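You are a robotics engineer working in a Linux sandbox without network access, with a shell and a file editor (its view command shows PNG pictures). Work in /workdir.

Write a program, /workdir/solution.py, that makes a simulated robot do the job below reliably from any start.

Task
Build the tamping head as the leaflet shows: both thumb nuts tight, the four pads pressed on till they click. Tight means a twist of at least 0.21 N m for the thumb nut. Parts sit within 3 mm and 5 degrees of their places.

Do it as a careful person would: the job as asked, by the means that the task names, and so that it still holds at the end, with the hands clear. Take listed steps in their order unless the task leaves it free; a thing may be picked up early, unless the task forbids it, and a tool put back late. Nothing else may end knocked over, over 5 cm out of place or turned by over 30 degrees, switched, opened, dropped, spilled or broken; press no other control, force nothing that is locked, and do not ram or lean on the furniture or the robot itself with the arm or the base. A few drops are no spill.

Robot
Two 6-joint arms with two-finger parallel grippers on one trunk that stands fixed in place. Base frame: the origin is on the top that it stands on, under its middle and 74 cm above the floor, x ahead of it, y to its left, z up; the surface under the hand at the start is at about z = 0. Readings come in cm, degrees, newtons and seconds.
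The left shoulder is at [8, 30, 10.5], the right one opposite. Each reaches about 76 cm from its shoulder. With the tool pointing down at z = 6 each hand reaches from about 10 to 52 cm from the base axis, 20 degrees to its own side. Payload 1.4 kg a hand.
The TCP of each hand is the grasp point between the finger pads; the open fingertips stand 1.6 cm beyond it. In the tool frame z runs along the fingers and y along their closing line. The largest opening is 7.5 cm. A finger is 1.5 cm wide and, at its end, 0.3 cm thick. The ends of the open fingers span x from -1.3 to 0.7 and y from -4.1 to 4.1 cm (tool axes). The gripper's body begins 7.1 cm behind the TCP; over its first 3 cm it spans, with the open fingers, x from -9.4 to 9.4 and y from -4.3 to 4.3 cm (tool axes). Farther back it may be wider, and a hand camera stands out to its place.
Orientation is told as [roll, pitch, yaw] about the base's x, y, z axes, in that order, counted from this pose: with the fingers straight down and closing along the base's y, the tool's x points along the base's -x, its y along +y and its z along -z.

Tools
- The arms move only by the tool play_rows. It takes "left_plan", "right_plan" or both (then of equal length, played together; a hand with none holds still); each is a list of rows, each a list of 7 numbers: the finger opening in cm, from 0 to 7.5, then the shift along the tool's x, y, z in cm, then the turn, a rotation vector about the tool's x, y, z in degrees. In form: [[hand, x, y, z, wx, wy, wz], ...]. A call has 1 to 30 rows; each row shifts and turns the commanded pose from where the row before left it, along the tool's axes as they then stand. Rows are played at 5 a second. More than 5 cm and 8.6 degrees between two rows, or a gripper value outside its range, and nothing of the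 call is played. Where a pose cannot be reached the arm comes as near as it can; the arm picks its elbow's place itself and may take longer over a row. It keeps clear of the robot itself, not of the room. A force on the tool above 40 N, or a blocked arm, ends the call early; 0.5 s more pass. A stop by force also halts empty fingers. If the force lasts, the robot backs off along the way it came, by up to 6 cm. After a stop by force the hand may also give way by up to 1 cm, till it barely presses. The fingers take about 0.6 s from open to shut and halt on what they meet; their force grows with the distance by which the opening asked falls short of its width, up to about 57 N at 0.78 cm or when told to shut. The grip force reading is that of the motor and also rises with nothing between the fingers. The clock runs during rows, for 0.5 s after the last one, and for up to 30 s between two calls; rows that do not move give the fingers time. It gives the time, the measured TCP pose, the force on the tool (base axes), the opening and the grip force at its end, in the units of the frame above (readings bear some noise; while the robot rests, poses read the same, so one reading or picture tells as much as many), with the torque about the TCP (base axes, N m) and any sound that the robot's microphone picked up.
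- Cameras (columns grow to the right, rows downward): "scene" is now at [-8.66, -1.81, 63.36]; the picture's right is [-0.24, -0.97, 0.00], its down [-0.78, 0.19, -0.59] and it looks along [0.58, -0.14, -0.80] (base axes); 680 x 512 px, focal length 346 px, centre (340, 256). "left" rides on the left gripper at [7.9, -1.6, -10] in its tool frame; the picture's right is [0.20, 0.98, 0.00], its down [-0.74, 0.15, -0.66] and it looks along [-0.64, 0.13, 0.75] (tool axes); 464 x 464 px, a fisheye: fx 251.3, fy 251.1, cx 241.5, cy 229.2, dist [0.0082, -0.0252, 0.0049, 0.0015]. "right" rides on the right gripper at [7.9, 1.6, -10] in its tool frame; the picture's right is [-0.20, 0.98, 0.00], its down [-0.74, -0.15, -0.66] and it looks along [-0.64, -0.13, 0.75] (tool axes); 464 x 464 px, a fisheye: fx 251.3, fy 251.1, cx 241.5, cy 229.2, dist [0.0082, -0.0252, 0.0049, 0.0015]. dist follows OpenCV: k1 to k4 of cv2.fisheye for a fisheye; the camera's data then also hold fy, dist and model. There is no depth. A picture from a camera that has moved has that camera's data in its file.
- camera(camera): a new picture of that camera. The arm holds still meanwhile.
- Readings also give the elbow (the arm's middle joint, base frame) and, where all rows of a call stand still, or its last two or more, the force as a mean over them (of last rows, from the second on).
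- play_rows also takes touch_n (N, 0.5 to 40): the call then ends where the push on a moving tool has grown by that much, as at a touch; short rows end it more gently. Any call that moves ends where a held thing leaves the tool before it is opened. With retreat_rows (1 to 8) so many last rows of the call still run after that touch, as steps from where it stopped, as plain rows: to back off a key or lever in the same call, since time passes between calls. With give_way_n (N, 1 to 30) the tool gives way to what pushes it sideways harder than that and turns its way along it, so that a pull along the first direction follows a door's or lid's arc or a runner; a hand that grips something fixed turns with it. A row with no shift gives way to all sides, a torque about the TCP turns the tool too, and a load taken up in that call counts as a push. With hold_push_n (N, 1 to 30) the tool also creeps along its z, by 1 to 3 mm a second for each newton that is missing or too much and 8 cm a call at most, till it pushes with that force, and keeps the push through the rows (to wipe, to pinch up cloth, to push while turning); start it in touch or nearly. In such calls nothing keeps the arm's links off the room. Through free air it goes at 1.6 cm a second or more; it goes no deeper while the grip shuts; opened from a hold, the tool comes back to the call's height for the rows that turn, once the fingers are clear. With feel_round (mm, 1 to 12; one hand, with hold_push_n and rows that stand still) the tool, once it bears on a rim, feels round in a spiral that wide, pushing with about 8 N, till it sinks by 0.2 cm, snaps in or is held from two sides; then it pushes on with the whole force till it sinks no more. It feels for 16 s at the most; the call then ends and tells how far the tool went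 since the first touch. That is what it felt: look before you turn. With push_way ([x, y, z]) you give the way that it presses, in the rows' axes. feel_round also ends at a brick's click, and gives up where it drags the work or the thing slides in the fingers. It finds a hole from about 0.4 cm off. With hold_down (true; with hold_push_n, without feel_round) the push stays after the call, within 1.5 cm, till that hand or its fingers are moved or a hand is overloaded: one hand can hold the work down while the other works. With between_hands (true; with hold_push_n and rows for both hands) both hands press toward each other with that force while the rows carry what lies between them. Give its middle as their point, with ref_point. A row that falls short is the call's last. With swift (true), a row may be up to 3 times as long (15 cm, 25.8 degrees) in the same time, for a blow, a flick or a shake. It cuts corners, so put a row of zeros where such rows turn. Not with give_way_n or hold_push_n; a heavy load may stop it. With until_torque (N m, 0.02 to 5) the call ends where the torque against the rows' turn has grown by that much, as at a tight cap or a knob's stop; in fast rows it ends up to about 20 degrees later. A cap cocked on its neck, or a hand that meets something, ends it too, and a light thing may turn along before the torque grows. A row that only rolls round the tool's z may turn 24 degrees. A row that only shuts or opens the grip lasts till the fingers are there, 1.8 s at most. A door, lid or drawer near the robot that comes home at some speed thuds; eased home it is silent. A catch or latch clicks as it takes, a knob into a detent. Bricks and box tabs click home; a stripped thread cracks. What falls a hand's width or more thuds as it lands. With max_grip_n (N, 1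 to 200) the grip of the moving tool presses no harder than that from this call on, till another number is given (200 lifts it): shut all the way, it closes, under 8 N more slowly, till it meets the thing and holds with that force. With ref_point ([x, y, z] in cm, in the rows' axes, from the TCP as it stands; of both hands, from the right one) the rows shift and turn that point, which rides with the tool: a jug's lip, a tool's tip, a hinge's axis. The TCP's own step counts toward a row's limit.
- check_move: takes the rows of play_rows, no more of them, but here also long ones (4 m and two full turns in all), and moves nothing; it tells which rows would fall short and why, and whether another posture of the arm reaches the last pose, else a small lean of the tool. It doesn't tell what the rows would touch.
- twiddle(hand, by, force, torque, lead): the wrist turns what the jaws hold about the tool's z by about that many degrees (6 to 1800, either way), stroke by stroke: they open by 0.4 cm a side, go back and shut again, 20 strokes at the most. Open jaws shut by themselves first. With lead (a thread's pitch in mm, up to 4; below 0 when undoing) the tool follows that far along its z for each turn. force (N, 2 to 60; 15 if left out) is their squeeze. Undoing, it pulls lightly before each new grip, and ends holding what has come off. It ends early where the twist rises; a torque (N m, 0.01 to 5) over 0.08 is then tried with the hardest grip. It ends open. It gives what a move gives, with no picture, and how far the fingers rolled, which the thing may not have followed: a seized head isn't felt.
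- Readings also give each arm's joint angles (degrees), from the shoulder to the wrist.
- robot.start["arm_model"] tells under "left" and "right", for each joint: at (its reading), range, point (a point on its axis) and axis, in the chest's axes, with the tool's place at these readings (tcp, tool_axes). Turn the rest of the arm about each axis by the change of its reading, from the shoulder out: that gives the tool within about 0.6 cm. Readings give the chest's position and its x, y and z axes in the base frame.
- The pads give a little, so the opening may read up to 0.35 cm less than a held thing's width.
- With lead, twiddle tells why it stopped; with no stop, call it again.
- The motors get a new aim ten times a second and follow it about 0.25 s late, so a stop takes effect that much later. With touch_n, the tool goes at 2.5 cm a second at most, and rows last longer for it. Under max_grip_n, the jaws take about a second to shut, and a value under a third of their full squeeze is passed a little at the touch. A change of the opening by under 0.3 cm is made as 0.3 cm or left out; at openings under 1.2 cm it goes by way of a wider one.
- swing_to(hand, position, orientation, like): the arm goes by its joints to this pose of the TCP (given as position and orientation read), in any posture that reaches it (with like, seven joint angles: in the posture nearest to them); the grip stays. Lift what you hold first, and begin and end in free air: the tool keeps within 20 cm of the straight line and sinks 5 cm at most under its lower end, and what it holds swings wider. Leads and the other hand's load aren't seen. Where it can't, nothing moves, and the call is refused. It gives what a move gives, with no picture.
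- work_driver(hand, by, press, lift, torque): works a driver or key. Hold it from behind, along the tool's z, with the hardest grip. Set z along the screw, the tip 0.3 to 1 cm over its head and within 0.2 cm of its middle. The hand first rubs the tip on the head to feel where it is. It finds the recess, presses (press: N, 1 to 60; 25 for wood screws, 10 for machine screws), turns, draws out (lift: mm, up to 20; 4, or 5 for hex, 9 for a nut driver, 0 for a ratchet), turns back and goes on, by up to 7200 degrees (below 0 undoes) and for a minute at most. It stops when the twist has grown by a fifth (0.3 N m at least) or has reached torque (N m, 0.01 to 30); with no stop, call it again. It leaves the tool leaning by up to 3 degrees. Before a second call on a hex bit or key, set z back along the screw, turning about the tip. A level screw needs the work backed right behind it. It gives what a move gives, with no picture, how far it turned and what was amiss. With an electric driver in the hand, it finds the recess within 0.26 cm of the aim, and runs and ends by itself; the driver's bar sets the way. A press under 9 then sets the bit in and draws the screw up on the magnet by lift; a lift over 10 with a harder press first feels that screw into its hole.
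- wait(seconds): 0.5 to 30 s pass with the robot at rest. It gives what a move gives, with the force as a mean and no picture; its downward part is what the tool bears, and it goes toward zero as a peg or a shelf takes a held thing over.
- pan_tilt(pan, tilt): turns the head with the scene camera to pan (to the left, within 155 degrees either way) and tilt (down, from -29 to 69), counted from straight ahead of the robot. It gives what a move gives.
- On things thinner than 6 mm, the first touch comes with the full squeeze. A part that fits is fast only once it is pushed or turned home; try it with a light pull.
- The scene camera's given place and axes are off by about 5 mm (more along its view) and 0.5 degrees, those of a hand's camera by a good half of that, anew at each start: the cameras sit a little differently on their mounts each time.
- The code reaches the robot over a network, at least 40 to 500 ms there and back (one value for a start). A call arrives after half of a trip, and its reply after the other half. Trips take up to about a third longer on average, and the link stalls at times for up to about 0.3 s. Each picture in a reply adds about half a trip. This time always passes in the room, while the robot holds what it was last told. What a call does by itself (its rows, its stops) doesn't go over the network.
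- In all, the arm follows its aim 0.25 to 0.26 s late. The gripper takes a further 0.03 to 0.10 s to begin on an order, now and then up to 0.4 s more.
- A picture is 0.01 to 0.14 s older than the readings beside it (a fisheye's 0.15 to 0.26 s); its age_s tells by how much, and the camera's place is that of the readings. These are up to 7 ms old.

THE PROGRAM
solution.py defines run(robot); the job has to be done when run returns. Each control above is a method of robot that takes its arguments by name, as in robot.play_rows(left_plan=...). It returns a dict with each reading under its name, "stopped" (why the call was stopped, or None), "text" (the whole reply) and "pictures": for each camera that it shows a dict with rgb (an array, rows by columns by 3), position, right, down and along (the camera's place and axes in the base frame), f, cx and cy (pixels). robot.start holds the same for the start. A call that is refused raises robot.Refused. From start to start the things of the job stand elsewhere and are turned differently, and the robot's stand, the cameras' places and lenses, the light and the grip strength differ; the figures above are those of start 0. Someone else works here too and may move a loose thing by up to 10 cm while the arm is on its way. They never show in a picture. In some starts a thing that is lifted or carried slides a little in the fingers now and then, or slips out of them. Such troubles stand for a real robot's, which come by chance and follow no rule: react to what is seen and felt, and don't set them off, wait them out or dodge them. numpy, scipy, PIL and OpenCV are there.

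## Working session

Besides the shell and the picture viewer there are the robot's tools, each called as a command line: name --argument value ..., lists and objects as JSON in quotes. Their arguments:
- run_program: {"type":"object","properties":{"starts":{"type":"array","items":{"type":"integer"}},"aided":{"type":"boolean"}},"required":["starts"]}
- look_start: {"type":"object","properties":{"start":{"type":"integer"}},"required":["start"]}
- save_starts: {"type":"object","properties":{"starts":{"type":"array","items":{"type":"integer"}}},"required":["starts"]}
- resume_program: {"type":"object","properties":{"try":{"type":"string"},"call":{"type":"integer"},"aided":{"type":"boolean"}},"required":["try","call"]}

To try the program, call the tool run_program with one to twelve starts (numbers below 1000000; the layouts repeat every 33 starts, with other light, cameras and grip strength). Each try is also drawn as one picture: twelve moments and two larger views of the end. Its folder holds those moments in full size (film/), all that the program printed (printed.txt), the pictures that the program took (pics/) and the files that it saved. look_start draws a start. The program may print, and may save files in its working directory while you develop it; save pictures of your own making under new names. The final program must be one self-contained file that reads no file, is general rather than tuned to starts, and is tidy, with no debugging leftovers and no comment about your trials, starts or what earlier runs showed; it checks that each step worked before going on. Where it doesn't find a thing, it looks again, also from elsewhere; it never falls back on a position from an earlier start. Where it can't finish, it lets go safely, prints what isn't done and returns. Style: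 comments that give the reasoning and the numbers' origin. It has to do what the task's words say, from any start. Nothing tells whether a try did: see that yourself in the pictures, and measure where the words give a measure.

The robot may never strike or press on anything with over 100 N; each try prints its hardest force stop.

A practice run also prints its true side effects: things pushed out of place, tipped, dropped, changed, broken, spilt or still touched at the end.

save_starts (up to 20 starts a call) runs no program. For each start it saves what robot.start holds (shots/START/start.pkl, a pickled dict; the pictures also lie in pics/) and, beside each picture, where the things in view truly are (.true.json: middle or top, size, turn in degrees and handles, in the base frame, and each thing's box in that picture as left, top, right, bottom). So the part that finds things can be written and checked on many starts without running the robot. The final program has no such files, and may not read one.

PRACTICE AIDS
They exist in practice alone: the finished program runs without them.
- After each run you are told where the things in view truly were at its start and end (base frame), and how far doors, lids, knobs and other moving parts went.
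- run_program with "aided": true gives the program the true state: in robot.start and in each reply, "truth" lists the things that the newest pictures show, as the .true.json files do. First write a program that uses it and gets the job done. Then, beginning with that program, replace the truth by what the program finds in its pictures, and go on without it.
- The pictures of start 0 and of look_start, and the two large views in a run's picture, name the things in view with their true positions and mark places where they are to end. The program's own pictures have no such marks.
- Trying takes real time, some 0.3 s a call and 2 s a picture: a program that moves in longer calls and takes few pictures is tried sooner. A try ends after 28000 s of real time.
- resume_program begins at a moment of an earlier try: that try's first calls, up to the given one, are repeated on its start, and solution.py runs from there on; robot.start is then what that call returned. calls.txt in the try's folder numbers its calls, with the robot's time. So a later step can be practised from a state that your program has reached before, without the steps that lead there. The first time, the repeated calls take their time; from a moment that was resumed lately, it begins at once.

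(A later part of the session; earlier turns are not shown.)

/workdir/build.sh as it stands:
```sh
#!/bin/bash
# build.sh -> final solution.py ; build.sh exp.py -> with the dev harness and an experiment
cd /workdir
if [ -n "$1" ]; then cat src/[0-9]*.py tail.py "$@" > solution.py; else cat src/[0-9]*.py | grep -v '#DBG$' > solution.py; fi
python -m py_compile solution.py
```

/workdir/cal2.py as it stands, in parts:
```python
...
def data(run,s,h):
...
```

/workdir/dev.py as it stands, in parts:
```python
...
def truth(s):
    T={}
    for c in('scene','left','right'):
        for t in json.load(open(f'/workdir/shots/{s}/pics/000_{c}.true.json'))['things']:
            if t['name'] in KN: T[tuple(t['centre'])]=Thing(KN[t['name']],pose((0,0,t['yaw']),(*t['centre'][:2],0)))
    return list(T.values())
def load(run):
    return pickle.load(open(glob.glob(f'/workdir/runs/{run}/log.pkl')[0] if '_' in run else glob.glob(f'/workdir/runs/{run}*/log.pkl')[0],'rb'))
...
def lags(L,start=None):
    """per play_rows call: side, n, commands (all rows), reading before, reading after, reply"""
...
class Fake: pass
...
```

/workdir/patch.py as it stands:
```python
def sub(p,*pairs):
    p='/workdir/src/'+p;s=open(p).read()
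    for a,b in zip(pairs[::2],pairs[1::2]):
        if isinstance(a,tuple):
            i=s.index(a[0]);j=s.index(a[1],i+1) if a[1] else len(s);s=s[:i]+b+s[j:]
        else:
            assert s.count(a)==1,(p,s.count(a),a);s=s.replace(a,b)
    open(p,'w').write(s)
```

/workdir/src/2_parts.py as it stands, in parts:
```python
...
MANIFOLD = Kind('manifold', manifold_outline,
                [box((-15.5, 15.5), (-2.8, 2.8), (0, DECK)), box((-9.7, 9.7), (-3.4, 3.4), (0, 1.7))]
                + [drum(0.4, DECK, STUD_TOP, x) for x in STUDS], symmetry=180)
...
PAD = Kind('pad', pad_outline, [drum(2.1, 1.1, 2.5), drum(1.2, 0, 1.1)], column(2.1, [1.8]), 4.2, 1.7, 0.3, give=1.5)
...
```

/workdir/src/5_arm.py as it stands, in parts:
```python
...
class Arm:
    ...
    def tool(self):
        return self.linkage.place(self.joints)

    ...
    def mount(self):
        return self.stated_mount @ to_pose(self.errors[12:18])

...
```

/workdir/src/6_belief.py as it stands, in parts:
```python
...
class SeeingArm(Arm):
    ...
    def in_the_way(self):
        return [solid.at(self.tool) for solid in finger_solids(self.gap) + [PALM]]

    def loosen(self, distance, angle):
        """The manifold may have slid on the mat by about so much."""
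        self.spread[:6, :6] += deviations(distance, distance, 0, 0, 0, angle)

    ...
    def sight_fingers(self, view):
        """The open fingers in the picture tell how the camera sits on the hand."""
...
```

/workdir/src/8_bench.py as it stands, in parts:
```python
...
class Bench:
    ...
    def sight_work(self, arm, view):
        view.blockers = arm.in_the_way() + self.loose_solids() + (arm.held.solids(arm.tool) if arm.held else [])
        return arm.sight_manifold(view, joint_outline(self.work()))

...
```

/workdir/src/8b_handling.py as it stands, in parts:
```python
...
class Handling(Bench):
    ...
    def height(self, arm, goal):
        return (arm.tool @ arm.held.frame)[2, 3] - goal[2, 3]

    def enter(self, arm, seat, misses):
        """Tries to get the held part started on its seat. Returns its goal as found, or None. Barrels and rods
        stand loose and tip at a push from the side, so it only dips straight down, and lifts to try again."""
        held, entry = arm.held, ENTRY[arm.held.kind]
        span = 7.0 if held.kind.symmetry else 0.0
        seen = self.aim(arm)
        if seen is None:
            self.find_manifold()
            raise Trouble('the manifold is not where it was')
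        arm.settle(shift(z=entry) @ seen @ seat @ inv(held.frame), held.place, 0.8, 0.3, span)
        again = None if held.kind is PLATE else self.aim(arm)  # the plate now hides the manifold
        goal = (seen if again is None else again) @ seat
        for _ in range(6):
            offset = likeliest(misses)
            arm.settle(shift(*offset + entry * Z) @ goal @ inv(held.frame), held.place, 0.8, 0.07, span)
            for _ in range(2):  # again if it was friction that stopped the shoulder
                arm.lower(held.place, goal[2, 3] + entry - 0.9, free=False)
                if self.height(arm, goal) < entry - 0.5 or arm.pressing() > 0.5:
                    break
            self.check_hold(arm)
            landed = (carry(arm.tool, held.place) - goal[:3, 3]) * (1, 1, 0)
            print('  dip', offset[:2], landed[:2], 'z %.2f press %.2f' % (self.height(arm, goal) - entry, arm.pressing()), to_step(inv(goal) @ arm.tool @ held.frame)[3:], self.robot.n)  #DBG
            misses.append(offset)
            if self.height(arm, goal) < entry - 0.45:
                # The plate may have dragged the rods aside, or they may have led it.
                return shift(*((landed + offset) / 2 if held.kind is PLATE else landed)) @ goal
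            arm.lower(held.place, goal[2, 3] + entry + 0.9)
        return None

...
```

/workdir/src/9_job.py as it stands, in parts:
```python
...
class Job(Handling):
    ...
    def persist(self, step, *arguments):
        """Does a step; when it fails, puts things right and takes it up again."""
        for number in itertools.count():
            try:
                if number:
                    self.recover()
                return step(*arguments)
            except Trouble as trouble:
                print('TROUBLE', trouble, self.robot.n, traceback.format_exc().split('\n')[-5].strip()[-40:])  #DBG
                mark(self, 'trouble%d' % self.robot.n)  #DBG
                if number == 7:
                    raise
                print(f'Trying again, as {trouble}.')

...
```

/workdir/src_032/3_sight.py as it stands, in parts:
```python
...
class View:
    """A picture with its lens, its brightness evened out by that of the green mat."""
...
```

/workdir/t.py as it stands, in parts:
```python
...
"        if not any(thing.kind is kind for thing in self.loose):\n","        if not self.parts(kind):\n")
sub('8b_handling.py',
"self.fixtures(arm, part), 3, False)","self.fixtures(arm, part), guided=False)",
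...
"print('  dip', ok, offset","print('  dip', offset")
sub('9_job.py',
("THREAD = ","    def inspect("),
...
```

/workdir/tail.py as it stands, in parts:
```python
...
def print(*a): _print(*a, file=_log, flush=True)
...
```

```bash
cd /workdir && python - <<'EOF'
from patch import sub
sub('9_job.py',"                return step(*arguments)\n","                result, self.attempt = step(*arguments), None\n                return result\n")
EOF
cat > t2.py <<'EOF'
from cal2 import *
for s in (0,1,2,5,13,15,17,22,24,28):
  L=load('032_start%d'%s);m=L['marks']['ready'];r=Fake();r.start=m['start'];job=Job(r);LG=lags(L);M=[t for t in truth(s) if t.kind is MANIFOLD][0]
  for arm in job.arms:
    h=arm.side;V=[v for v in L['views'] if v['side']==h and v['n']<=m['n']];arm.manifold=V[0]['manifold'];arm.loosen(1,1.8);fi=False;seen=0
    for v in V:
        d=[d for d in LG if d['h']==h and d['n']<v['n']][-1];arm.reading=d['q'];arm.command=d['c'][-1];arm.gap=v['gap']
        view=View(v['pic']);view.frame=arm.tool@arm.mount;view.blockers=arm.in_the_way()
        fi=fi or arm.sight_fingers(view);seen+=job.sight_work(arm,view) is not None
    _,rows,_=data('032',s,h);E=[]
    for q,pull,O,F,ism,_ in rows:
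        arm.reading=q;arm.command=q+.15*pull
        if not ism: E.append((arm.tool@arm.mount@O)[:3,3]-F[:3,3])
    E=np.array(E).reshape(-1,3)
    print(s,h[0],fi,seen,len(V),arm.errors[:6].round(1),'man',(arm.manifold[:3,3]-M.place)[:2],'parts',len(E),np.sqrt((E**2).mean(0)) if len(E) else '',abs(E).max(0) if len(E) else '')
EOF
OMP_NUM_THREADS=1 python t2.py
```

```text
0 l True 7 7 [ 0.1  0.6  0.3  0.2 -0.  -1.9] man [-0.23 -0.08] parts 4 [0.13 0.06 0.24] [0.2  0.09 0.34]
0 r True 7 7 [ 0.  -0.2  0.1  1.3 -0.4  4.4] man [ 0.01 -0.  ] parts 25 [0.06 0.09 0.19] [0.12 0.21 0.47]
1 l True 7 7 [ 0.3  1.   0.   1.1  0.6 -0.4] man [-0.13 -0.06] parts 0  
1 r True 7 7 [-0.2  0.1  0.1  3.7 -0.1 -3.6] man [0.01 0.12] parts 26 [0.24 0.12 0.26] [0.68 0.33 0.61]
2 l True 7 7 [ 0.2  1.   0.1 -2.7 -0.6 -0.2] man [-0.36  0.11] parts 4 [0.23 0.06 0.29] [0.44 0.09 0.44]
2 r True 7 7 [ 0.1  0.2  0.  -1.8 -0.7 -2.5] man [-0.12  0.14] parts 12 [0.27 0.21 0.49] [0.44 0.31 0.78]
5 l True 7 7 [ 0.   0.   0.5 -2.9  0.3 -0.9] man [-0.08  0.14] parts 6 [0.13 0.06 0.17] [0.2  0.09 0.29]
5 r True 7 7 [-0.1  0.3 -0.1  0.3  1.6 -2.6] man [0.14 0.22] parts 18 [0.15 0.17 0.11] [0.31 0.39 0.35]
13 l True 7 7 [-0.1  0.8 -0.1 -1.8 -0.6  0.9] man [0.02 0.08] parts 8 [0.07 0.2  0.14] [0.16 0.33 0.22]
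13 r True 7 7 [ 0.4 -0.3 -0.   5.2  2.4 -0.6] man [0.01 0.43] parts 0  
15 l True 7 7 [-0.1  0.9  0.2 -1.5 -1.1  1.9] man [-0.14 -0.01] parts 4 [0.18 0.16 0.58] [0.24 0.2  0.79]
15 r True 7 7 [-0.  -0.1  0.5 -0.2 -1.6  3.6] man [-0.09 -0.09] parts 0  
17 l True 7 7 [-0.2 -0.3  0.2  4.7  0.9 -0.7] man [ 0.4  -0.15] parts 2 [0.43 0.62 0.1 ] [0.44 0.63 0.1 ]
17 r True 7 7 [-0.   0.6  0.1 -0.2 -1.4 -1.8] man [ 0.08 -0.03] parts 2 [0.34 0.25 0.11] [0.37 0.31 0.14]
22 l True 7 7 [ 0.1 -0.3  0.2  0.5  1.8 -5.7] man [0.45 0.14] parts 0  
22 r True 7 7 [-0.   0.6 -0.2  1.  -1.7  0.4] man [-0.06  0.12] parts 18 [0.17 0.27 0.25] [0.4  0.44 0.55]
24 l True 7 7 [ 0.2  0.8 -0.2 -1.5  1.9 -4.1] man [ 0.26 -0.41] parts 19 [0.24 0.46 0.4 ] [0.43 0.78 0.94]
24 r True 7 7 [-0.4 -0.4  0.2 -2.9  1.9 -3.4] man [ 0.57 -0.01] parts 7 [0.37 0.11 0.07] [0.56 0.26 0.12]
28 l True 7 7 [ 0.1  0.4 -0.2 -1.7  1.6  0.7] man [0.23 0.08] parts 0  
28 r True 7 7 [ 0.2  0.4 -0.7  4.7  1.  -2.5] man [0.06 0.19] parts 20 [0.17 0.24 0.14] [0.29 0.54 0.3 ]
```

```bash
cd /workdir && python - <<'EOF'
import json
d=json.load(open('shots/0/pics/000_scene.true.json'));print(d.keys())
seen=set()
for t in d['things']:
    if t['name'] not in seen: seen.add(t['name']);print(t)
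for k in d:
    if k!='things': print(k,str(d[k])[:400])
EOF
ls v | head -50; ls start0 start0/pics
```

```text
dict_keys(['time_s', 'things'])
{'name': 'air manifold', 'centre': [32.7, -12.9, 5.0], 'size': [31.0, 6.8, 9.9], 'yaw': -88.0, 'tilt': 0, 'foot_top_z': [0.0, 9.9], 'box': [270, 229, 415, 299]}
{'name': 'cylinder barrel', 'centre': [27.3, 13.0, 2.5], 'size': [3.2, 3.2, 5.0], 'yaw': 71.0, 'tilt': 0, 'foot_top_z': [0.0, 5.0], 'box': [210, 300, 233, 326]}
{'name': 'piston rod', 'centre': [46.0, -6.0, 3.8], 'size': [2.4, 2.4, 7.6], 'yaw': -93.0, 'tilt': 0, 'foot_top_z': [0.0, 7.6], 'box': [296, 210, 307, 237]}
{'name': 'guide plate', 'centre': [19.9, -17.8, 0.6], 'size': [31.0, 4.4, 1.2], 'yaw': -110.0, 'tilt': 0, 'foot_top_z': [0.0, 1.2], 'box': [304, 299, 456, 335]}
{'name': 'tamping pad', 'centre': [47.4, -44.7, 1.3], 'size': [4.2, 4.2, 2.5], 'yaw': 23.0, 'tilt': 0, 'foot_top_z': [0.0, 2.5], 'box': [441, 189, 458, 205]}
{'name': 'thumb nut', 'centre': [38.9, -32.8, 0.9], 'size': [3.0, 3.0, 1.7], 'yaw': 21.0, 'tilt': 0, 'foot_top_z': [0.0, 1.7], 'box': [412, 225, 425, 237]}
time_s 0.0
a.png
b.png
d1.txt
d2.txt
dry0.txt
dry1.txt
dry10.txt
dry11.txt
dry13.txt
dry14.txt
dry15.txt
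dry16.txt
dry17.txt
dry18.txt
dry19.txt
dry2.txt
dry20.txt
dry21.txt
dry23.txt
dry24.txt
dry25.txt
dry26.txt
dry27.txt
dry29.txt
dry3.txt
dry30.txt
dry31.txt
dry32.txt
dry4.txt
dry6.txt
dry7.txt
dry9.txt
m0.png
m12.png
m18.png
m24.png
m30.png
m6.png
start0:
pics

start0/pics:
000_left.json
000_left.png
000_right.json
000_right.png
000_scene.json
000_scene.png
```

View /workdir/start0/pics/000_scene.png

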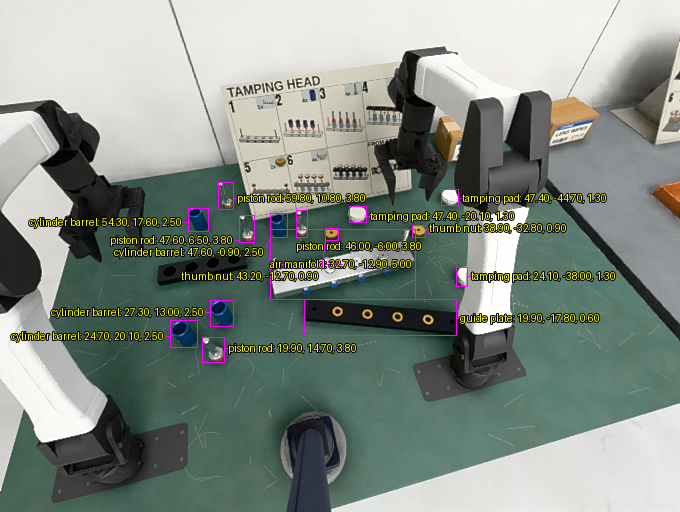

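```bash
cd /workdir && python - <<'EOF'
from patch import sub
sub('8b_handling.py',"            if self.height(arm, goal) < entry - 0.45:\n","            if self.height(arm, goal) < entry - 0.45 or held.kind is PAD:\n")
EOF
./build.sh e0.py
```

```text
(no output)
```

run_program --starts '[1,2,5,9,13,14,15,17,24,28,3,8]'

```text
start 1: the program ran to its end; ended at 3401 s after 1433 calls; force stops 0; side effects: none; picture: runs/036_start1/film.png
truly, at the start (base frame, cm): air manifold middle [42.2, -21.4, 5.0], turned 69.0 degrees; cylinder barrel middle [30.8, 16.3, 2.5], turned 105.0 degrees; piston rod middle [23.1, 1.9, 3.8], turned 40.0 degrees; cylinder barrel middle [29.5, -2.6, 2.5], turned -141.0 degrees; piston rod middle [16.1, 8.1, 3.8], turned 131.0 degrees; cylinder barrel middle [59.7, 3.1, 2.5], turned 77.0 degrees; piston rod middle [32.6, 9.4, 3.8], turned -52.0 degrees; cylinder barrel middle [5.0, -7.3, 2.5], turned -25.0 degrees; piston rod middle [34.1, 2.6, 3.8], turned -90.0 degrees; guide plate middle [16.1, -16.1, 0.6], turned -4.0 degrees; tamping pad middle [21.3, -26.4, 1.3], turned 16.0 degrees; tamping pad middle [23.8, -52.9, 1.3], turned 45.0 degrees; tamping pad middle [46.2, -48.7, 1.3], turned 125.0 degrees; tamping pad middle [37.9, -51.6, 1.3], turned 18.0 degrees; thumb nut middle [27.9, -41.5, 0.9], turned 61.0 degrees; thumb nut middle [39.4, -43.1, 0.9], turned 146.0 degrees
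truly, at the end (base frame, cm): air manifold middle [42.2, -21.3, 5.0], turned 69.0 degrees; cylinder barrel middle [45.4, -12.9, 4.9], turned 75.0 degrees; piston rod middle [43.3, -18.5, 6.8], turned -11.0 degrees; cylinder barrel middle [41.2, -24.1, 4.9], turned 178.0 degrees; piston rod middle [41.2, -24.1, 6.8], turned 59.0 degrees; cylinder barrel middle [43.3, -18.5, 4.9], turned 116.0 degrees; piston rod middle [45.4, -12.9, 6.8], turned -83.0 degrees; cylinder barrel middle [39.1, -29.8, 4.9], turned -84.0 degrees; piston rod middle [39.1, -29.7, 6.8], turned -151.0 degrees; guide plate middle [17.3, 15.9, 0.6], turned 75.0 degrees; tamping pad middle [21.3, -26.4, 1.3], turned 16.0 degrees; tamping pad middle [23.8, -52.9, 1.3], turned 45.0 degrees; tamping pad middle [46.2, -48.7, 1.3], turned 125.0 degrees; tamping pad middle [37.9, -51.6, 1.3], turned 18.0 degrees; thumb nut middle [27.9, -41.5, 0.9], turned 61.0 degrees; thumb nut middle [39.4, -43.1, 0.9], turned 146.0 degrees
ok last ['trouble1419', 'end'] troubles 8 real 4740

start 2: the program ran to its end; ended at 4092 s after 2437 calls; force stops 15, the hardest at 44 N; side effects: th pad3 is still touched; picture: runs/036_start2/film.png
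truly, at the start (base frame, cm): air manifold middle [33.4, -12.6, 5.0], turned -129.0 degrees; cylinder barrel middle [56.3, 19.4, 2.5], turned 37.0 degrees; piston rod middle [26.1, 18.8, 3.8], turned -126.0 degrees; cylinder barrel middle [22.5, 10.4, 2.5], turned 4.0 degrees; piston rod middle [33.2, 13.6, 3.8], turned 34.0 degrees; cylinder barrel middle [15.7, 13.3, 2.5], turned -171.0 degrees; piston rod middle [57.7, 3.1, 3.8], turned 26.0 degrees; cylinder barrel middle [48.0, 7.6, 2.5], turned -49.0 degrees; piston rod middle [34.5, 31.3, 3.8], turned -8.0 degrees; guide plate middle [12.8, -7.2, 0.6], turned 95.0 degrees; tamping pad middle [30.6, -35.7, 1.3], turned -81.0 degrees; tamping pad middle [41.6, -54.1, 1.3], turned 54.0 degrees; tamping pad middle [20.8, -38.8, 1.3], turned 0.0 degrees; tamping pad middle [23.7, -53.3, 1.3], turned 45.0 degrees; thumb nut middle [37.0, -35.0, 0.9], turned -9.0 degrees; thumb nut middle [35.0, -44.1, 0.9], turned 142.0 degrees
truly, at the end (base frame, cm): air manifold middle [28.4, -5.2, 5.2], turned -158.0 degrees; cylinder barrel middle [20.1, -8.6, 5.2], turned -91.0 degrees; piston rod middle [31.1, -3.8, 7.1], turned 167.0 degrees; cylinder barrel middle [31.2, -4.1, 5.2], turned 123.0 degrees; cylinder barrel middle [36.7, -1.8, 5.2], turned -74.0 degrees; piston rod middle [36.6, -1.6, 7.1], turned -86.0 degrees; guide plate middle [28.2, -4.9, 8.3], turned 22.0 degrees; tamping pad middle [30.6, -35.7, 1.3], turned -81.0 degrees; tamping pad middle [19.6, -7.9, 11.1], turned 160.0 degrees; thumb nut middle [15.5, -9.9, 9.7], turned -61.0 degrees; thumb nut middle [40.9, 0.5, 9.7], turned 160.0 degrees; piston holder middle [41.0, 17.0, 0.8], turned -90.0 degrees; leaflet middle [59.8, -22.7, 13.3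], turned -92.0 degrees
ok last ['trouble2437', 'end'] troubles 19 real 9038

start 5: the program did not end by itself; ended at 11780 s after 8243 calls; force stops 0; side effects: th nut1 is still touched; picture: runs/036_start5/film.png
truly, at the start (base frame, cm): air manifold middle [32.8, -5.9, 5.0], turned -87.0 degrees; cylinder barrel middle [50.1, 11.9, 2.5], turned 124.0 degrees; piston rod middle [47.7, 27.2, 3.8], turned 111.0 degrees; cylinder barrel middle [24.1, 22.6, 2.5], turned -90.0 degrees; piston rod middle [19.7, 9.9, 3.8], turned -65.0 degrees; cylinder barrel middle [49.8, 0.9, 2.5], turned -157.0 degrees; cylinder barrel middle [32.6, 36.4, 2.5], turned -78.0 degrees; piston rod middle [44.5, -7.6, 3.8], turned -132.0 degrees; guide plate middle [11.0, 2.1, 0.6], turned 101.0 degrees; tamping pad middle [37.8, -28.0, 1.3], turned -148.0 degrees; tamping pad middle [22.0, -14.0, 1.3], turned -124.0 degrees; tamping pad middle [45.8, -17.6, 1.3], turned 103.0 degrees; tamping pad middle [26.8, -25.8, 1.3], turned 14.0 degrees; thumb nut middle [43.7, -0.8, 0.9], turned 53.0 degrees; thumb nut middle [41.8, -42.3, 0.9], turned 35.0 degrees; piston holder middle [41.0, 27.0, 0.8], turned -90.0 degrees
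truly, at the end (base frame, cm): air manifold middle [33.0, -5.9, 5.0], turned -86.0 degrees; cylinder barrel middle [33.2, -8.9, 4.9], turned 98.0 degrees; piston rod middle [32.9, -2.9, 6.8], turned 64.0 degrees; cylinder barrel middle [32.5, 3.1, 4.9], turned -137.0 degrees; piston rod middle [33.6, -14.9, 6.8], turned -112.0 degrees; cylinder barrel middle [32.9, -2.9, 4.9], turned -144.0 degrees; piston rod middle [32.5, 3.1, 6.8], turned 47.0 degrees; cylinder barrel middle [33.6, -14.9, 4.9], turned -167.0 degrees; piston rod middle [33.2, -8.9, 6.8], turned -130.0 degrees; guide plate middle [33.1, -5.9, 8.1], turned 94.0 degrees; tamping pad middle [37.8, -28.0, 1.3], turned -148.0 degrees; tamping pad middle [22.0, -14.0, 1.3], turned -124.0 degrees; tamping pad middle [45.8, -17.6, 1.3], turned 103.0 degrees; tamping pad middle [26.8, -25.8, 1.3], turned 14.0 degrees; thumb nut middle [32.2, 7.8, 9.7], turned 125.0 degrees; thumb nut middle [33.9, -19.6, 9.4], turned -34.0 degrees

start 9: the program ran to its end; ended at 836 s after 312 calls; force stops 0; side effects: none; picture: runs/036_start9/film.png
truly, at the start (base frame, cm): air manifold middle [39.6, 17.3, 5.0], turned -133.0 degrees; cylinder barrel middle [37.1, 40.3, 2.5], turned -116.0 degrees; piston rod middle [58.5, 40.8, 3.8], turned -55.0 degrees; cylinder barrel middle [59.6, 55.7, 2.5], turned 33.0 degrees; piston rod middle [46.7, 38.8, 3.8], turned -63.0 degrees; cylinder barrel middle [52.1, 6.3, 2.5], turned -93.0 degrees; piston rod middle [56.0, 18.7, 3.8], turned -94.0 degrees; cylinder barrel middle [41.1, 7.7, 2.5], turned -145.0 degrees; piston rod middle [75.6, 41.2, 3.8], turned 48.0 degrees; guide plate middle [33.6, 22.9, 0.6], turned -136.0 degrees; tamping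 pad middle [13.4, -2.1, 1.3], turned 14.0 degrees; tamping pad middle [20.1, -20.1, 1.3], turned -21.0 degrees; tamping pad middle [46.4, -0.7, 1.3], turned -122.0 degrees; tamping pad middle [31.5, -4.5, 1.3], turned 96.0 degrees; thumb nut middle [17.2, 23.1, 0.9], turned -83.0 degrees; thumb nut middle [8.7, 5.1, 0.9], turned 101.0 degrees
truly, at the end (base frame, cm): air manifold middle [39.6, 17.3, 5.0], turned -133.0 degrees; cylinder barrel middle [41.7, 19.5, 4.9], turned -147.0 degrees; piston rod middle [41.7, 19.5, 6.8], turned -87.0 degrees; cylinder barrel middle [37.6, 15.1, 4.9], turned -30.0 degrees; piston rod middle [33.4, 10.7, 6.8], turned -105.0 degrees; cylinder barrel middle [45.7, 23.8, 4.9], turned -45.0 degrees; piston rod middle [37.6, 15.2, 6.8], turned -107.0 degrees; cylinder barrel middle [33.4, 10.7, 4.9], turned -147.0 degrees; piston rod middle [75.6, 41.2, 3.8], turned 48.0 degrees; guide plate middle [33.6, 22.9, 0.6], turned -136.0 degrees; tamping pad middle [13.4, -2.1, 1.3], turned 14.0 degrees; tamping pad middle [20.1, -20.1, 1.3], turned -21.0 degrees; tamping pad middle [46.4, -0.7, 1.3], turned -122.0 degrees; tamping pad middle [31.5, -4.5, 1.3], turned 96.0 degrees; thumb nut middle [17.2, 23.1, 0.9], turned -83.0 degrees; thumb nut middle [8.7, 5.1, 0.9], turned 101.0 degrees
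ok last ['trouble310', 'end'] troubles 10 real 1077

start 13: the program ran to its end; ended at 907 s after 313 calls; force stops 0; side effects: none; picture: runs/036_start13/film.png
truly, at the start (base frame, cm): air manifold middle [38.1, 12.8, 5.0], turned -133.0 degrees; cylinder barrel middle [40.0, 37.1, 2.5], turned -148.0 degrees; piston rod middle [57.0, 52.5, 3.8], turned -64.0 degrees; cylinder barrel middle [60.4, 15.7, 2.5], turned -75.0 degrees; piston rod middle [66.0, 20.4, 3.8], turned -51.0 degrees; cylinder barrel middle [54.5, 32.8, 2.5], turned -38.0 degrees; piston rod middle [48.6, 12.8, 3.8], turned 30.0 degrees; cylinder barrel middle [47.1, 36.3, 2.5], turned 63.0 degrees; piston rod middle [79.2, 25.9, 3.8], turned 95.0 degrees; guide plate middle [24.7, 19.6, 0.6], turned -123.0 degrees; tamping pad middle [45.3, 5.6, 1.3], turned -100.0 degrees; tamping pad middle [18.8, -8.0, 1.3], turned 85.0 degrees; tamping pad middle [28.7, -9.6, 1.3], turned 24.0 degrees; tamping pad middle [22.3, -19.1, 1.3], turned 1.0 degrees; thumb nut middle [22.5, -0.3, 0.9], turned 22.0 degrees; thumb nut middle [14.8, -1.1, 0.9], turned -50.0 degrees
truly, at the end (base frame, cm): air manifold middle [38.1, 12.8, 5.0], turned -133.0 degrees; cylinder barrel middle [32.0, 6.1, 4.9], turned -138.0 degrees; piston rod middle [36.1, 10.5, 6.8], turned -125.0 degrees; cylinder barrel middle [44.2, 19.4, 4.9], turned -38.0 degrees; piston rod middle [32.0, 6.1, 6.8], turned -84.0 degrees; cylinder barrel middle [36.1, 10.6, 4.9], turned -20.0 degrees; piston rod middle [40.1, 15.0, 6.8], turned 28.0 degrees; cylinder barrel middle [40.1, 15.0, 4.9], turned 30.0 degrees; piston rod middle [79.2, 25.9, 3.8], turned 95.0 degrees; guide plate middle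 [24.7, 19.6, 0.6], turned -123.0 degrees; tamping pad middle [45.3, 5.6, 1.3], turned -100.0 degrees; tamping pad middle [18.8, -8.0, 1.3], turned 85.0 degrees; tamping pad middle [28.7, -9.6, 1.3], turned 24.0 degrees; tamping pad middle [22.3, -19.1, 1.3], turned 1.0 degrees; thumb nut middle [22.5, -0.3, 0.9], turned 22.0 degrees; thumb nut middle [14.8, -1.1, 0.9], turned -50.0 degrees
ok last ['trouble313', 'end'] troubles 8 real 1155

start 14: the program ran to its end; ended at 664 s after 258 calls; force stops 0; side effects: none; picture: runs/036_start14/film.png
truly, at the start (base frame, cm): air manifold middle [34.7, 7.2, 5.0], turned -134.0 degrees; cylinder barrel middle [43.4, 47.2, 2.5], turned -161.0 degrees; piston rod middle [68.1, 24.4, 3.8], turned 21.0 degrees; cylinder barrel middle [51.4, 34.4, 2.5], turned 59.0 degrees; piston rod middle [55.0, 10.2, 3.8], turned 88.0 degrees; cylinder barrel middle [61.2, 43.6, 2.5], turned 144.0 degrees; piston rod middle [76.6, 28.3, 3.8], turned -142.0 degrees; cylinder barrel middle [44.4, -1.0, 2.5], turned 66.0 degrees; piston rod middle [53.4, 48.3, 3.8], turned -134.0 degrees; guide plate middle [27.7, 30.3, 0.6], turned 64.0 degrees; tamping pad middle [36.2, -9.6, 1.3], turned -18.0 degrees; tamping pad middle [17.1, -10.4, 1.3], turned -75.0 degrees; tamping pad middle [6.1, -13.9, 1.3], turned -166.0 degrees; tamping pad middle [28.2, -12.3, 1.3], turned -172.0 degrees; thumb nut middle [14.7, 15.8, 0.9], turned -10.0 degrees; thumb nut middle [34.0, -3.5, 0.9], turned 133.0 degrees
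truly, at the end (base frame, cm): air manifold middle [34.7, 7.2, 5.0], turned -134.0 degrees; cylinder barrel middle [32.6, 5.1, 4.9], turned 65.0 degrees; piston rod middle [68.1, 24.4, 3.8], turned 21.0 degrees; cylinder barrel middle [36.7, 9.4, 4.9], turned 15.0 degrees; piston rod middle [55.0, 10.2, 3.8], turned 88.0 degrees; cylinder barrel middle [40.9, 13.7, 4.9], turned 160.0 degrees; piston rod middle [76.6, 28.3, 3.8], turned -142.0 degrees; cylinder barrel middle [47.6, 0.9, 1.6], turned 120.0 degrees; piston rod middle [53.4, 48.3, 3.8], turned -134.0 degrees; guide plate middle [27.7, 30.3, 0.6], turned 64.0 degrees; tamping pad middle [36.2, -9.6, 1.3], turned -18.0 degrees; tamping pad middle [17.1, -10.4, 1.3], turned -75.0 degrees; tamping pad middle [6.1, -13.9, 1.3], turned -166.0 degrees; tamping pad middle [28.2, -12.3, 1.3], turned -172.0 degrees; thumb nut middle [14.7, 15.8, 0.9], turned -10.0 degrees; thumb nut middle [34.0, -3.5, 0.9], turned 133.0 degrees
ok last ['trouble256', 'end'] troubles 11 real 801

start 15: the program ran to its end; ended at 633 s after 198 calls; force stops 0; side effects: none; picture: runs/036_start15/film.png
truly, at the start (base frame, cm): air manifold middle [31.3, 3.1, 5.0], turned 55.0 degrees; cylinder barrel middle [74.8, 14.7, 2.5], turned -116.0 degrees; piston rod middle [57.7, 18.9, 3.8], turned 7.0 degrees; cylinder barrel middle [70.4, 45.6, 2.5], turned -72.0 degrees; piston rod middle [50.2, 21.7, 3.8], turned -52.0 degrees; cylinder barrel middle [79.6, 30.4, 2.5], turned -101.0 degrees; piston rod middle [47.4, 46.7, 3.8], turned -175.0 degrees; cylinder barrel middle [38.8, 40.1, 2.5], turned 89.0 degrees; piston rod middle [24.5, 31.3, 3.8], turned 140.0 degrees; guide plate middle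 [32.6, 21.2, 0.6], turned -135.0 degrees; tamping pad middle [47.3, -1.0, 1.3], turned -125.0 degrees; tamping pad middle [34.4, -20.3, 1.3], turned 68.0 degrees; tamping pad middle [6.8, -7.9, 1.3], turned 58.0 degrees; tamping pad middle [15.3, 21.4, 1.3], turned -119.0 degrees; thumb nut middle [12.5, 8.7, 0.9], turned 22.0 degrees; thumb nut middle [36.9, -9.3, 0.9], turned -123.0 degrees
truly, at the end (base frame, cm): air manifold middle [31.3, 3.1, 5.0], turned 55.0 degrees; cylinder barrel middle [74.8, 14.7, 2.5], turned -116.0 degrees; piston rod middle [57.7, 18.9, 3.8], turned 7.0 degrees; cylinder barrel middle [29.6, 0.6, 4.9], turned -154.0 degrees; piston rod middle [50.2, 21.7, 3.8], turned -52.0 degrees; cylinder barrel middle [79.6, 30.4, 2.5], turned -101.0 degrees; piston rod middle [47.4, 46.7, 3.8], turned -175.0 degrees; cylinder barrel middle [33.0, 5.6, 4.9], turned 34.0 degrees; piston rod middle [24.5, 31.3, 3.8], turned 140.0 degrees; guide plate middle [32.6, 21.2, 0.6], turned -135.0 degrees; tamping pad middle [47.3, -1.0, 1.3], turned -125.0 degrees; tamping pad middle [34.4, -20.3, 1.3], turned 68.0 degrees; tamping pad middle [6.8, -7.9, 1.3], turned 58.0 degrees; tamping pad middle [15.3, 21.4, 1.3], turned -119.0 degrees; thumb nut middle [12.5, 8.7, 0.9], turned 22.0 degrees; thumb nut middle [36.9, -9.3, 0.9], turned -123.0 degrees
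ok last ['trouble196', 'end'] troubles 8 real 807

start 17: the program did not end by itself; ended at 12525 s after 7445 calls; force stops 0; side effects: th nut0 is still touched; picture: runs/036_start17/film.png
truly, at the start (base frame, cm): air manifold middle [37.5, -16.3, 5.0], turned 127.0 degrees; cylinder barrel middle [6.4, 5.4, 2.5], turned -108.0 degrees; piston rod middle [22.8, 30.5, 3.8], turned 100.0 degrees; cylinder barrel middle [13.0, 1.7, 2.5], turned 58.0 degrees; piston rod middle [4.7, -17.3, 3.8], turned 170.0 degrees; cylinder barrel middle [-0.6, 15.7, 2.5], turned -57.0 degrees; piston rod middle [39.9, -5.2, 3.8], turned -130.0 degrees; cylinder barrel middle [-5.8, -6.9, 2.5], turned 17.0 degrees; piston rod middle [35.7, 0.0, 3.8], turned -35.0 degrees; guide plate middle [23.7, -18.0, 0.6], turned -48.0 degrees; tamping pad middle [59.1, -43.4, 1.3], turned 55.0 degrees; tamping pad middle [24.8, -33.0, 1.3], turned -96.0 degrees; tamping pad middle [53.4, -33.2, 1.3], turned 130.0 degrees; tamping pad middle [61.6, -31.7, 1.3], turned 146.0 degrees; thumb nut middle [40.1, -36.1, 0.9], turned -10.0 degrees; thumb nut middle [53.1, -15.3, 0.9], turned 150.0 degrees
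truly, at the end (base frame, cm): air manifold middle [36.9, -16.9, 5.0], turned 122.0 degrees; cylinder barrel middle [32.2, -9.2, 4.9], turned 172.0 degrees; piston rod middle [41.7, -24.6, 6.8], turned 35.0 degrees; cylinder barrel middle [35.4, -14.3, 4.9], turned -1.0 degrees; piston rod middle [38.5, -19.5, 6.8], turned 112.0 degrees; cylinder barrel middle [38.5, -19.4, 4.9], turned -165.0 degrees; piston rod middle [32.2, -9.3, 6.8], turned -117.0 degrees; cylinder barrel middle [41.7, -24.6, 4.9], turned -84.0 degrees; piston rod middle [35.4, -14.4, 6.8], turned -53.0 degrees; guide plate middle [36.9, -17.0, 8.1], turned -58.0 degrees; tamping pad middle [59.1, -43.4, 1.3], turned 55.0 degrees; tamping pad middle [24.8, -33.0, 1.3], turned -96.0 degrees; tamping pad middle [53.4, -33.2, 1.3], turned 130.0 degrees; tamping pad middle [61.6, -31.7, 1.3], turned 146.0 degrees; thumb nut middle [44.2, -28.5, 9.4], turned -133.0 degrees; thumb nut middle [29.7, -5.3, 9.7], turned -162.0 degrees

start 24: the program did not end by itself; ended at 11777 s after 7754 calls; force stops 0; side effects: none; picture: runs/036_start24/film.png
truly, at the start (base frame, cm): air manifold middle [35.2, 7.9, 5.0], turned -137.0 degrees; cylinder barrel middle [38.7, 50.9, 2.5], turned -74.0 degrees; piston rod middle [29.6, 31.8, 3.8], turned 133.0 degrees; cylinder barrel middle [47.8, 36.3, 2.5], turned -54.0 degrees; piston rod middle [55.3, 7.8, 3.8], turned -111.0 degrees; cylinder barrel middle [75.2, 17.2, 2.5], turned -56.0 degrees; piston rod middle [69.7, 35.8, 3.8], turned 102.0 degrees; cylinder barrel middle [56.3, 40.4, 2.5], turned 147.0 degrees; piston rod middle [48.3, 21.8, 3.8], turned -172.0 degrees; guide plate middle [31.5, 19.9, 0.6], turned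 38.0 degrees; tamping pad middle [23.8, -27.0, 1.3], turned -83.0 degrees; tamping pad middle [19.6, -10.4, 1.3], turned -171.0 degrees; tamping pad middle [29.5, -11.3, 1.3], turned -100.0 degrees; tamping pad middle [13.6, 3.2, 1.3], turned -59.0 degrees; thumb nut middle [15.1, -15.6, 0.9], turned -50.0 degrees; thumb nut middle [40.8, -6.9, 0.9], turned 109.0 degrees
truly, at the end (base frame, cm): air manifold middle [34.9, 8.6, 5.0], turned -135.0 degrees; cylinder barrel middle [32.9, 6.5, 4.9], turned -151.0 degrees; piston rod middle [28.6, 2.2, 6.8], turned 79.0 degrees; cylinder barrel middle [37.1, 10.7, 4.9], turned -50.0 degrees; piston rod middle [37.1, 10.7, 6.8], turned -125.0 degrees; cylinder barrel middle [28.6, 2.2, 4.9], turned -92.0 degrees; piston rod middle [32.9, 6.5, 6.8], turned 58.0 degrees; cylinder barrel middle [41.2, 15.0, 4.9], turned 140.0 degrees; piston rod middle [41.3, 15.0, 6.8], turned -167.0 degrees; guide plate middle [35.0, 8.6, 8.1], turned 45.0 degrees; tamping pad middle [23.8, -27.0, 1.3], turned -83.0 degrees; tamping pad middle [19.6, -10.4, 1.3], turned -171.0 degrees; tamping pad middle [29.5, -11.3, 1.3], turned -100.0 degrees; tamping pad middle [13.6, 3.2, 1.3], turned -59.0 degrees; thumb nut middle [44.6, 18.3, 9.4], turned -114.0 degrees; thumb nut middle [25.3, -1.1, 9.7], turned 159.0 degrees

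start 28: the program did not end by itself; ended at 11576 s after 7472 calls; force stops 0; side effects: none; picture: runs/036_start28/film.png
truly, at the start (base frame, cm): air manifold middle [31.5, -22.8, 5.0], turned -92.0 degrees; cylinder barrel middle [7.4, -6.6, 2.5], turned 144.0 degrees; piston rod middle [28.7, 25.2, 3.8], turned -10.0 degrees; cylinder barrel middle [41.5, -8.5, 2.5], turned 79.0 degrees; piston rod middle [30.3, -0.6, 3.8], turned 112.0 degrees; cylinder barrel middle [40.1, -17.8, 2.5], turned 63.0 degrees; piston rod middle [48.4, 3.1, 3.8], turned 120.0 degrees; cylinder barrel middle [26.4, 16.6, 2.5], turned 79.0 degrees; piston rod middle [12.7, 13.0, 3.8], turned 155.0 degrees; guide plate middle [23.0, -22.0, 0.6], turned -90.0 degrees; tamping pad middle [14.5, -25.5, 1.3], turned -168.0 degrees; tamping pad middle [31.0, -44.7, 1.3], turned -20.0 degrees; tamping pad middle [57.4, -47.6, 1.3], turned 62.0 degrees; thumb nut middle [42.6, -24.4, 0.9], turned 32.0 degrees; thumb nut middle [32.2, -58.0, 0.9], turned -32.0 degrees; piston holder middle [41.0, 7.0, 0.8], turned -90.0 degrees
truly, at the end (base frame, cm): air manifold middle [31.1, -22.5, 5.0], turned -92.0 degrees; cylinder barrel middle [30.8, -31.5, 4.9], turned 83.0 degrees; piston rod middle [31.3, -19.5, 6.8], turned -52.0 degrees; cylinder barrel middle [31.2, -19.5, 4.9], turned 86.0 degrees; piston rod middle [31.0, -25.5, 6.8], turned 70.0 degrees; cylinder barrel middle [31.0, -25.5, 4.9], turned 50.0 degrees; piston rod middle [31.4, -13.5, 6.8], turned 118.0 degrees; cylinder barrel middle [31.5, -13.5, 4.9], turned 65.0 degrees; guide plate middle [31.2, -22.4, 8.1], turned -92.0 degrees; tamping pad middle [14.5, -25.5, 1.3], turned -168.0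 degrees; tamping pad middle [16.3, -38.3, 1.3], turned -169.0 degrees; tamping pad middle [31.0, -44.7, 1.3], turned -20.0 degrees; tamping pad middle [57.4, -47.6, 1.3], turned 62.0 degrees; thumb nut middle [31.7, -8.8, 9.4], turned -54.0 degrees; thumb nut middle [30.6, -36.2, 9.7], turned 10.0 degrees; piston holder middle [41.0, 7.0, 0.8], turned -90.0 degrees

start 3: the program did not end by itself; ended at 13223 s after 9276 calls; force stops 0; side effects: th nut0 is still touched; picture: runs/036_start3/film.png
truly, at the start (base frame, cm): air manifold middle [32.8, 7.3, 5.0], turned -128.0 degrees; cylinder barrel middle [36.8, 51.7, 2.5], turned 75.0 degrees; piston rod middle [54.6, 40.4, 3.8], turned -120.0 degrees; cylinder barrel middle [49.0, 28.6, 2.5], turned 120.0 degrees; piston rod middle [42.6, 32.2, 3.8], turned -144.0 degrees; cylinder barrel middle [23.0, 26.4, 2.5], turned -42.0 degrees; piston rod middle [42.8, 41.2, 3.8], turned 10.0 degrees; cylinder barrel middle [56.7, 48.1, 2.5], turned 146.0 degrees; piston rod middle [51.0, 17.2, 3.8], turned 37.0 degrees; guide plate middle [26.5, 17.1, 0.6], turned -138.0 degrees; tamping pad middle [16.2, 19.4, 1.3], turned 146.0 degrees; tamping pad middle [24.3, -13.8, 1.3], turned -90.0 degrees; tamping pad middle [33.8, -7.8, 1.3], turned 38.0 degrees; tamping pad middle [12.8, -22.4, 1.3], turned 101.0 degrees; thumb nut middle [42.8, 1.4, 0.9], turned 151.0 degrees; thumb nut middle [39.8, -4.2, 0.9], turned -94.0 degrees
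truly, at the end (base frame, cm): air manifold middle [32.5, 7.7, 5.0], turned -127.0 degrees; cylinder barrel middle [30.7, 5.3, 4.9], turned -41.0 degrees; piston rod middle [37.9, 14.9, 6.8], turned -157.0 degrees; cylinder barrel middle [34.3, 10.1, 4.9], turned 82.0 degrees; piston rod middle [30.7, 5.3, 6.8], turned 170.0 degrees; cylinder barrel middle [27.1, 0.5, 4.9], turned -119.0 degrees; piston rod middle [34.3, 10.1, 6.8], turned -56.0 degrees; cylinder barrel middle [37.9, 14.9, 4.9], turned 158.0 degrees; piston rod middle [27.1, 0.5, 6.8], turned 0.0 degrees; guide plate middle [32.5, 7.7, 8.1], turned -127.0 degrees; tamping pad middle [16.2, 19.4, 1.3], turned 146.0 degrees; tamping pad middle [24.3, -13.8, 1.3], turned -90.0 degrees; tamping pad middle [33.8, -7.8, 1.3], turned 38.0 degrees; tamping pad middle [12.8, -22.4, 1.3], turned 101.0 degrees; thumb nut middle [40.7, 18.6, 9.4], turned 15.0 degrees; thumb nut middle [24.3, -3.3, 9.7], turned -51.0 degrees

start 8: the program did not end by itself; ended at 11293 s after 7505 calls; force stops 0; side effects: th nut0 is still touched; picture: runs/036_start8/film.png
truly, at the start (base frame, cm): air manifold middle [38.2, 14.6, 5.0], turned -134.0 degrees; cylinder barrel middle [37.0, -2.0, 2.5], turned -105.0 degrees; piston rod middle [52.2, 35.5, 3.8], turned -55.0 degrees; piston rod middle [47.1, 11.6, 3.8], turned 86.0 degrees; cylinder barrel middle [43.5, 31.8, 2.5], turned 165.0 degrees; piston rod middle [56.8, 39.2, 3.8], turned 167.0 degrees; cylinder barrel middle [36.1, 43.2, 2.5], turned 65.0 degrees; piston rod middle [53.1, 12.7, 3.8], turned 137.0 degrees; guide plate middle [26.7, 19.5, 0.6], turned -148.0 degrees; tamping pad middle [19.7, -14.4, 1.3], turned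 58.0 degrees; tamping pad middle [21.3, 0.0, 1.3], turned 37.0 degrees; tamping pad middle [7.0, -15.3, 1.3], turned -41.0 degrees; tamping pad middle [26.1, -21.0, 1.3], turned 178.0 degrees; thumb nut middle [25.4, -9.3, 0.9], turned 102.0 degrees; thumb nut middle [16.0, -7.7, 0.9], turned -137.0 degrees; piston seals carton middle [26.9, -46.7, 4.0], turned -139.0 degrees
truly, at the end (base frame, cm): air manifold middle [37.8, 14.6, 5.0], turned -132.0 degrees; cylinder barrel middle [31.7, 8.0, 4.9], turned -90.0 degrees; cylinder barrel middle [39.9, 16.8, 4.9], turned -13.0 degrees; piston rod middle [31.8, 8.0, 6.8], turned 74.0 degrees; cylinder barrel middle [43.9, 21.3, 4.9], turned -178.0 degrees; piston rod middle [39.9, 16.8, 6.8], turned 132.0 degrees; cylinder barrel middle [35.8, 12.4, 4.9], turned 62.0 degrees; piston rod middle [43.9, 21.2, 6.8], turned 144.0 degrees; guide plate middle [37.8, 14.6, 8.0], turned -132.0 degrees; tamping pad middle [19.7, -14.4, 1.3], turned 58.0 degrees; tamping pad middle [21.3, 0.0, 1.3], turned 37.0 degrees; tamping pad middle [7.0, -15.3, 1.3], turned -41.0 degrees; tamping pad middle [26.1, -21.0, 1.3], turned 178.0 degrees; thumb nut middle [28.6, 4.5, 9.4], turned 75.0 degrees; thumb nut middle [47.1, 24.7, 9.5], turned 4.0 degrees; leaflet middle [55.2, -15.6, 13.3], turned -129.0 degrees
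```

```bash
cd /workdir; sed -n '/MARK nut0/,$p' runs/036_start5/log.txt | cut -c1-200 | sed -n '1,130p' | awk '/^    twist/{printf " %s:%s/%s",$2,$3,$4;next} {printf "\n%s",$0}'
```

```text
MARK nut0 call 344
stroke left 10 168 15.4
  inspect True [-0.08 -0.06  0.03 -0.33 -0.53  0.  ] 0.98 55
  grip 35 [-0.08  0.   -0.04] 2.83 352
    turned 168 [-0.1   0.04  0.13] 0.05 None
  grip 35 [0.06 0.02 0.09] 2.86 359
    turned 168 [0.01 0.01 0.21] 0.03 None
  grip 35 [-0.03 -0.08 -0.19] 2.81 364
    turned 168 [-0.07  0.02 -0.15] 0.04 None
  grip 35 [0.08 0.02 0.19] 2.86 369
    turned 168 [0.05 0.01 0.25] 0.05 None
  grip 35 [-0.01 -0.05 -0.09] 2.81 374
    turned 168 [-0.08  0.03  0.  ] 0.09 None
  grip 35 [-0.02 -0.02  0.11] 2.86 379
    turned 168 [-0.04  0.02  0.19] 0.09 None
  grip 35 [ 0.01  0.12 -0.11] 2.81 384
    turned 168 [-0.06  0.06 -0.04] 0.07 None
  grip 35 [ 0.01 -0.05 -0.  ] 2.86 389
    turned 168 [-0.04  0.03  0.08] 0.09 None
  grip 35 [ 0.06  0.06 -0.02] 2.83 394
    turned 88 [-0.05 -0.05  0.02] 0.1 None
  inspect True [-0.08 -0.05  0.05 -0.01 -0.68 -0.  ] 0.96 54
  inspect True [ 0.02  0.    0.02  0.22 -0.01  0.05] 0.99 98
stroke right 0 216 21.6
  inspect True [ 0.   -0.01  0.02  0.47  0.12 -0.01] 1.00 56
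  grip 35 [-0.03  0.12 -0.14] 2.81 408
    turned 216 [0.15 0.   0.02] 0.12 None
  grip 35 [-0.03  0.09 -0.17] 2.83 414
    turned 216 [ 0.1   0.01 -0.16] 0.1 None
  grip 35 [-0.06  0.09  0.04] 2.86 420
    turned 216 [ 0.1  -0.    0.06] 0.07 None
  grip 35 [-0.06  0.14 -0.17] 2.86 426
    turned 216 [ 0.12  0.01 -0.16] 0.07 None
  grip 35 [-0.04  0.14 -0.05] 2.86 433
    turned 216 [ 0.15 -0.    0.04] 0.09 None
  grip 35 [-0.13  0.13 -0.11] 2.86 439
    turned 216 [ 0.04  0.01 -0.05] 0.05 None
  grip 35 [-0.2   0.07 -0.09] 2.83 445
    turned 216 [-0.03  0.07 -0.03] 0.09 None
  grip 35 [-0.07  0.07 -0.04] 2.81 452
    turned 216 [0.16 0.03 0.01] 0.04 None
  grip 35 [-0.08  0.18 -0.12] 2.83 458
    turned 216 [ 0.09  0.02 -0.16] 0.09 None
  grip 35 [-0.11  0.15 -0.18] 2.83 465
    turned 216 [ 0.1   0.02 -0.11] 0.07 None
  grip 35 [-0.13  0.21 -0.16] 2.86 471
    turned 128 [-0.12  0.13 -0.23] -0.03 stopped in row 20 (right hand): the torque grew by the amount asked; the commanded pose is now the measured one
  grip 45 [ 0.08  0.03 -0.11] 2.86 476 1.7:0.2/2.76 1.3:0.18/2.87 1.1:0.2/2.77 0.8:0.17/2.73 0.4:0.2/2.81 0.1:0.16/2.89 -0.1:0.15/2.72 -0.5:0.16/2.78 -0.8:0.18/2.88 -1.0:0.17/2.72 -1.4:0.18/2.7 -1.8:0.22/2.69 -2.2:0.19/2.79 -2.5:0.21/2.9 -2.7:0.24/2.78 -3.0:0.2/2.79
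    turned 0 [ 0.05 -0.05 -0.14] 0.2 None
  grip 35 [ 0.05  0.02 -0.02] 2.86 496
    turned 16 [-0.17 -0.07 -0.02] -0.04 stopped in row 6 (right hand): the torque grew by the amount asked; the commanded pose is now the measured one
  grip 45 [-0.02 -0.01 -0.03] 2.86 501 1.2:0.23/2.85 1.1:0.24/2.64 0.7:0.22/2.69 0.4:0.25/2.79 0.2:0.27/2.61 -0.2:0.16/2.8 -0.4:0.19/2.6 -0.8:0.24/2.57 -1.3:0.24/2.78 -1.6:0.22/2.98 -1.7:0.2/2.77 -2.0:0.2/2.98 -2.1:0.2/2.77 -2.4:0.16/2.98 -2.5:0.18/2.85 -2.7:0.18/2.85
    turned 0 [-0.06 -0.06 -0.01] 0.18 None
  grip 35 [-0.12  0.01  0.18] 2.86 521
    turned 0 [-0.03 -0.08  0.13] -0.27 stopped in row 4 (right hand): the torque grew by the amount asked; the commanded pose is now the measured one
  grip 45 [-0.09 -0.09 -0.01] 2.83 526 2.4:0.05/3.22 2.3:0.08/3.33 2.3:0.11/3.33 2.3:0.12/3.33 2.3:0.13/3.33 2.3:0.09/3.33 2.3:0.09/3.31 2.3:0.07/3.31 2.3:0.08/3.37 2.3:0.07/3.38 2.3:0.11/3.38 2.3:0.12/3.37 2.3:0.12/3.37 2.3:0.1/3.37 2.3:0.14/3.37 2.3:0.1/3.37
    turned 0 [-0.08 -0.07 -0.05] 0.1 None
  grip 35 [-0.09 -0.09 -0.03] 2.86 546
    turned 8 [ 0.07 -0.08 -0.03] -0.38 stopped in row 3 (right hand): the torque grew by the amount asked; the commanded pose is now the measured one
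  grip 45 [ 0.05 -0.09  0.02] 2.83 551 3.2:-0.03/3.71 3.5:-0.04/3.47 3.6:-0.05/3.43 3.6:-0.02/3.43 3.6:-0.01/3.43 3.6:0.0/3.43 3.6:0.0/3.53 3.7:-0.02/3.42 3.7:0.0/3.48 3.7:-0.02/3.48 3.7:0.04/3.48 3.7:-0.02/3.48 3.7:0.01/3.48 3.7:-0.01/3.48 3.7:0.02/3.48 3.7:0.03/3.48
    turned 0 [-0.02 -0.09 -0.01] 0.03 None
  grip 35 [-0.03  0.   -0.  ] 2.86 571
    turned 24 [-0.19 -0.04 -0.01] -0.13 stopped in row 7 (right hand): the torque grew by the amount asked; the commanded pose is now the measured one
  grip 45 [-0.01 -0.15  0.13] 2.83 576 4.1:-0.08/3.58 4.3:-0.09/3.7
```

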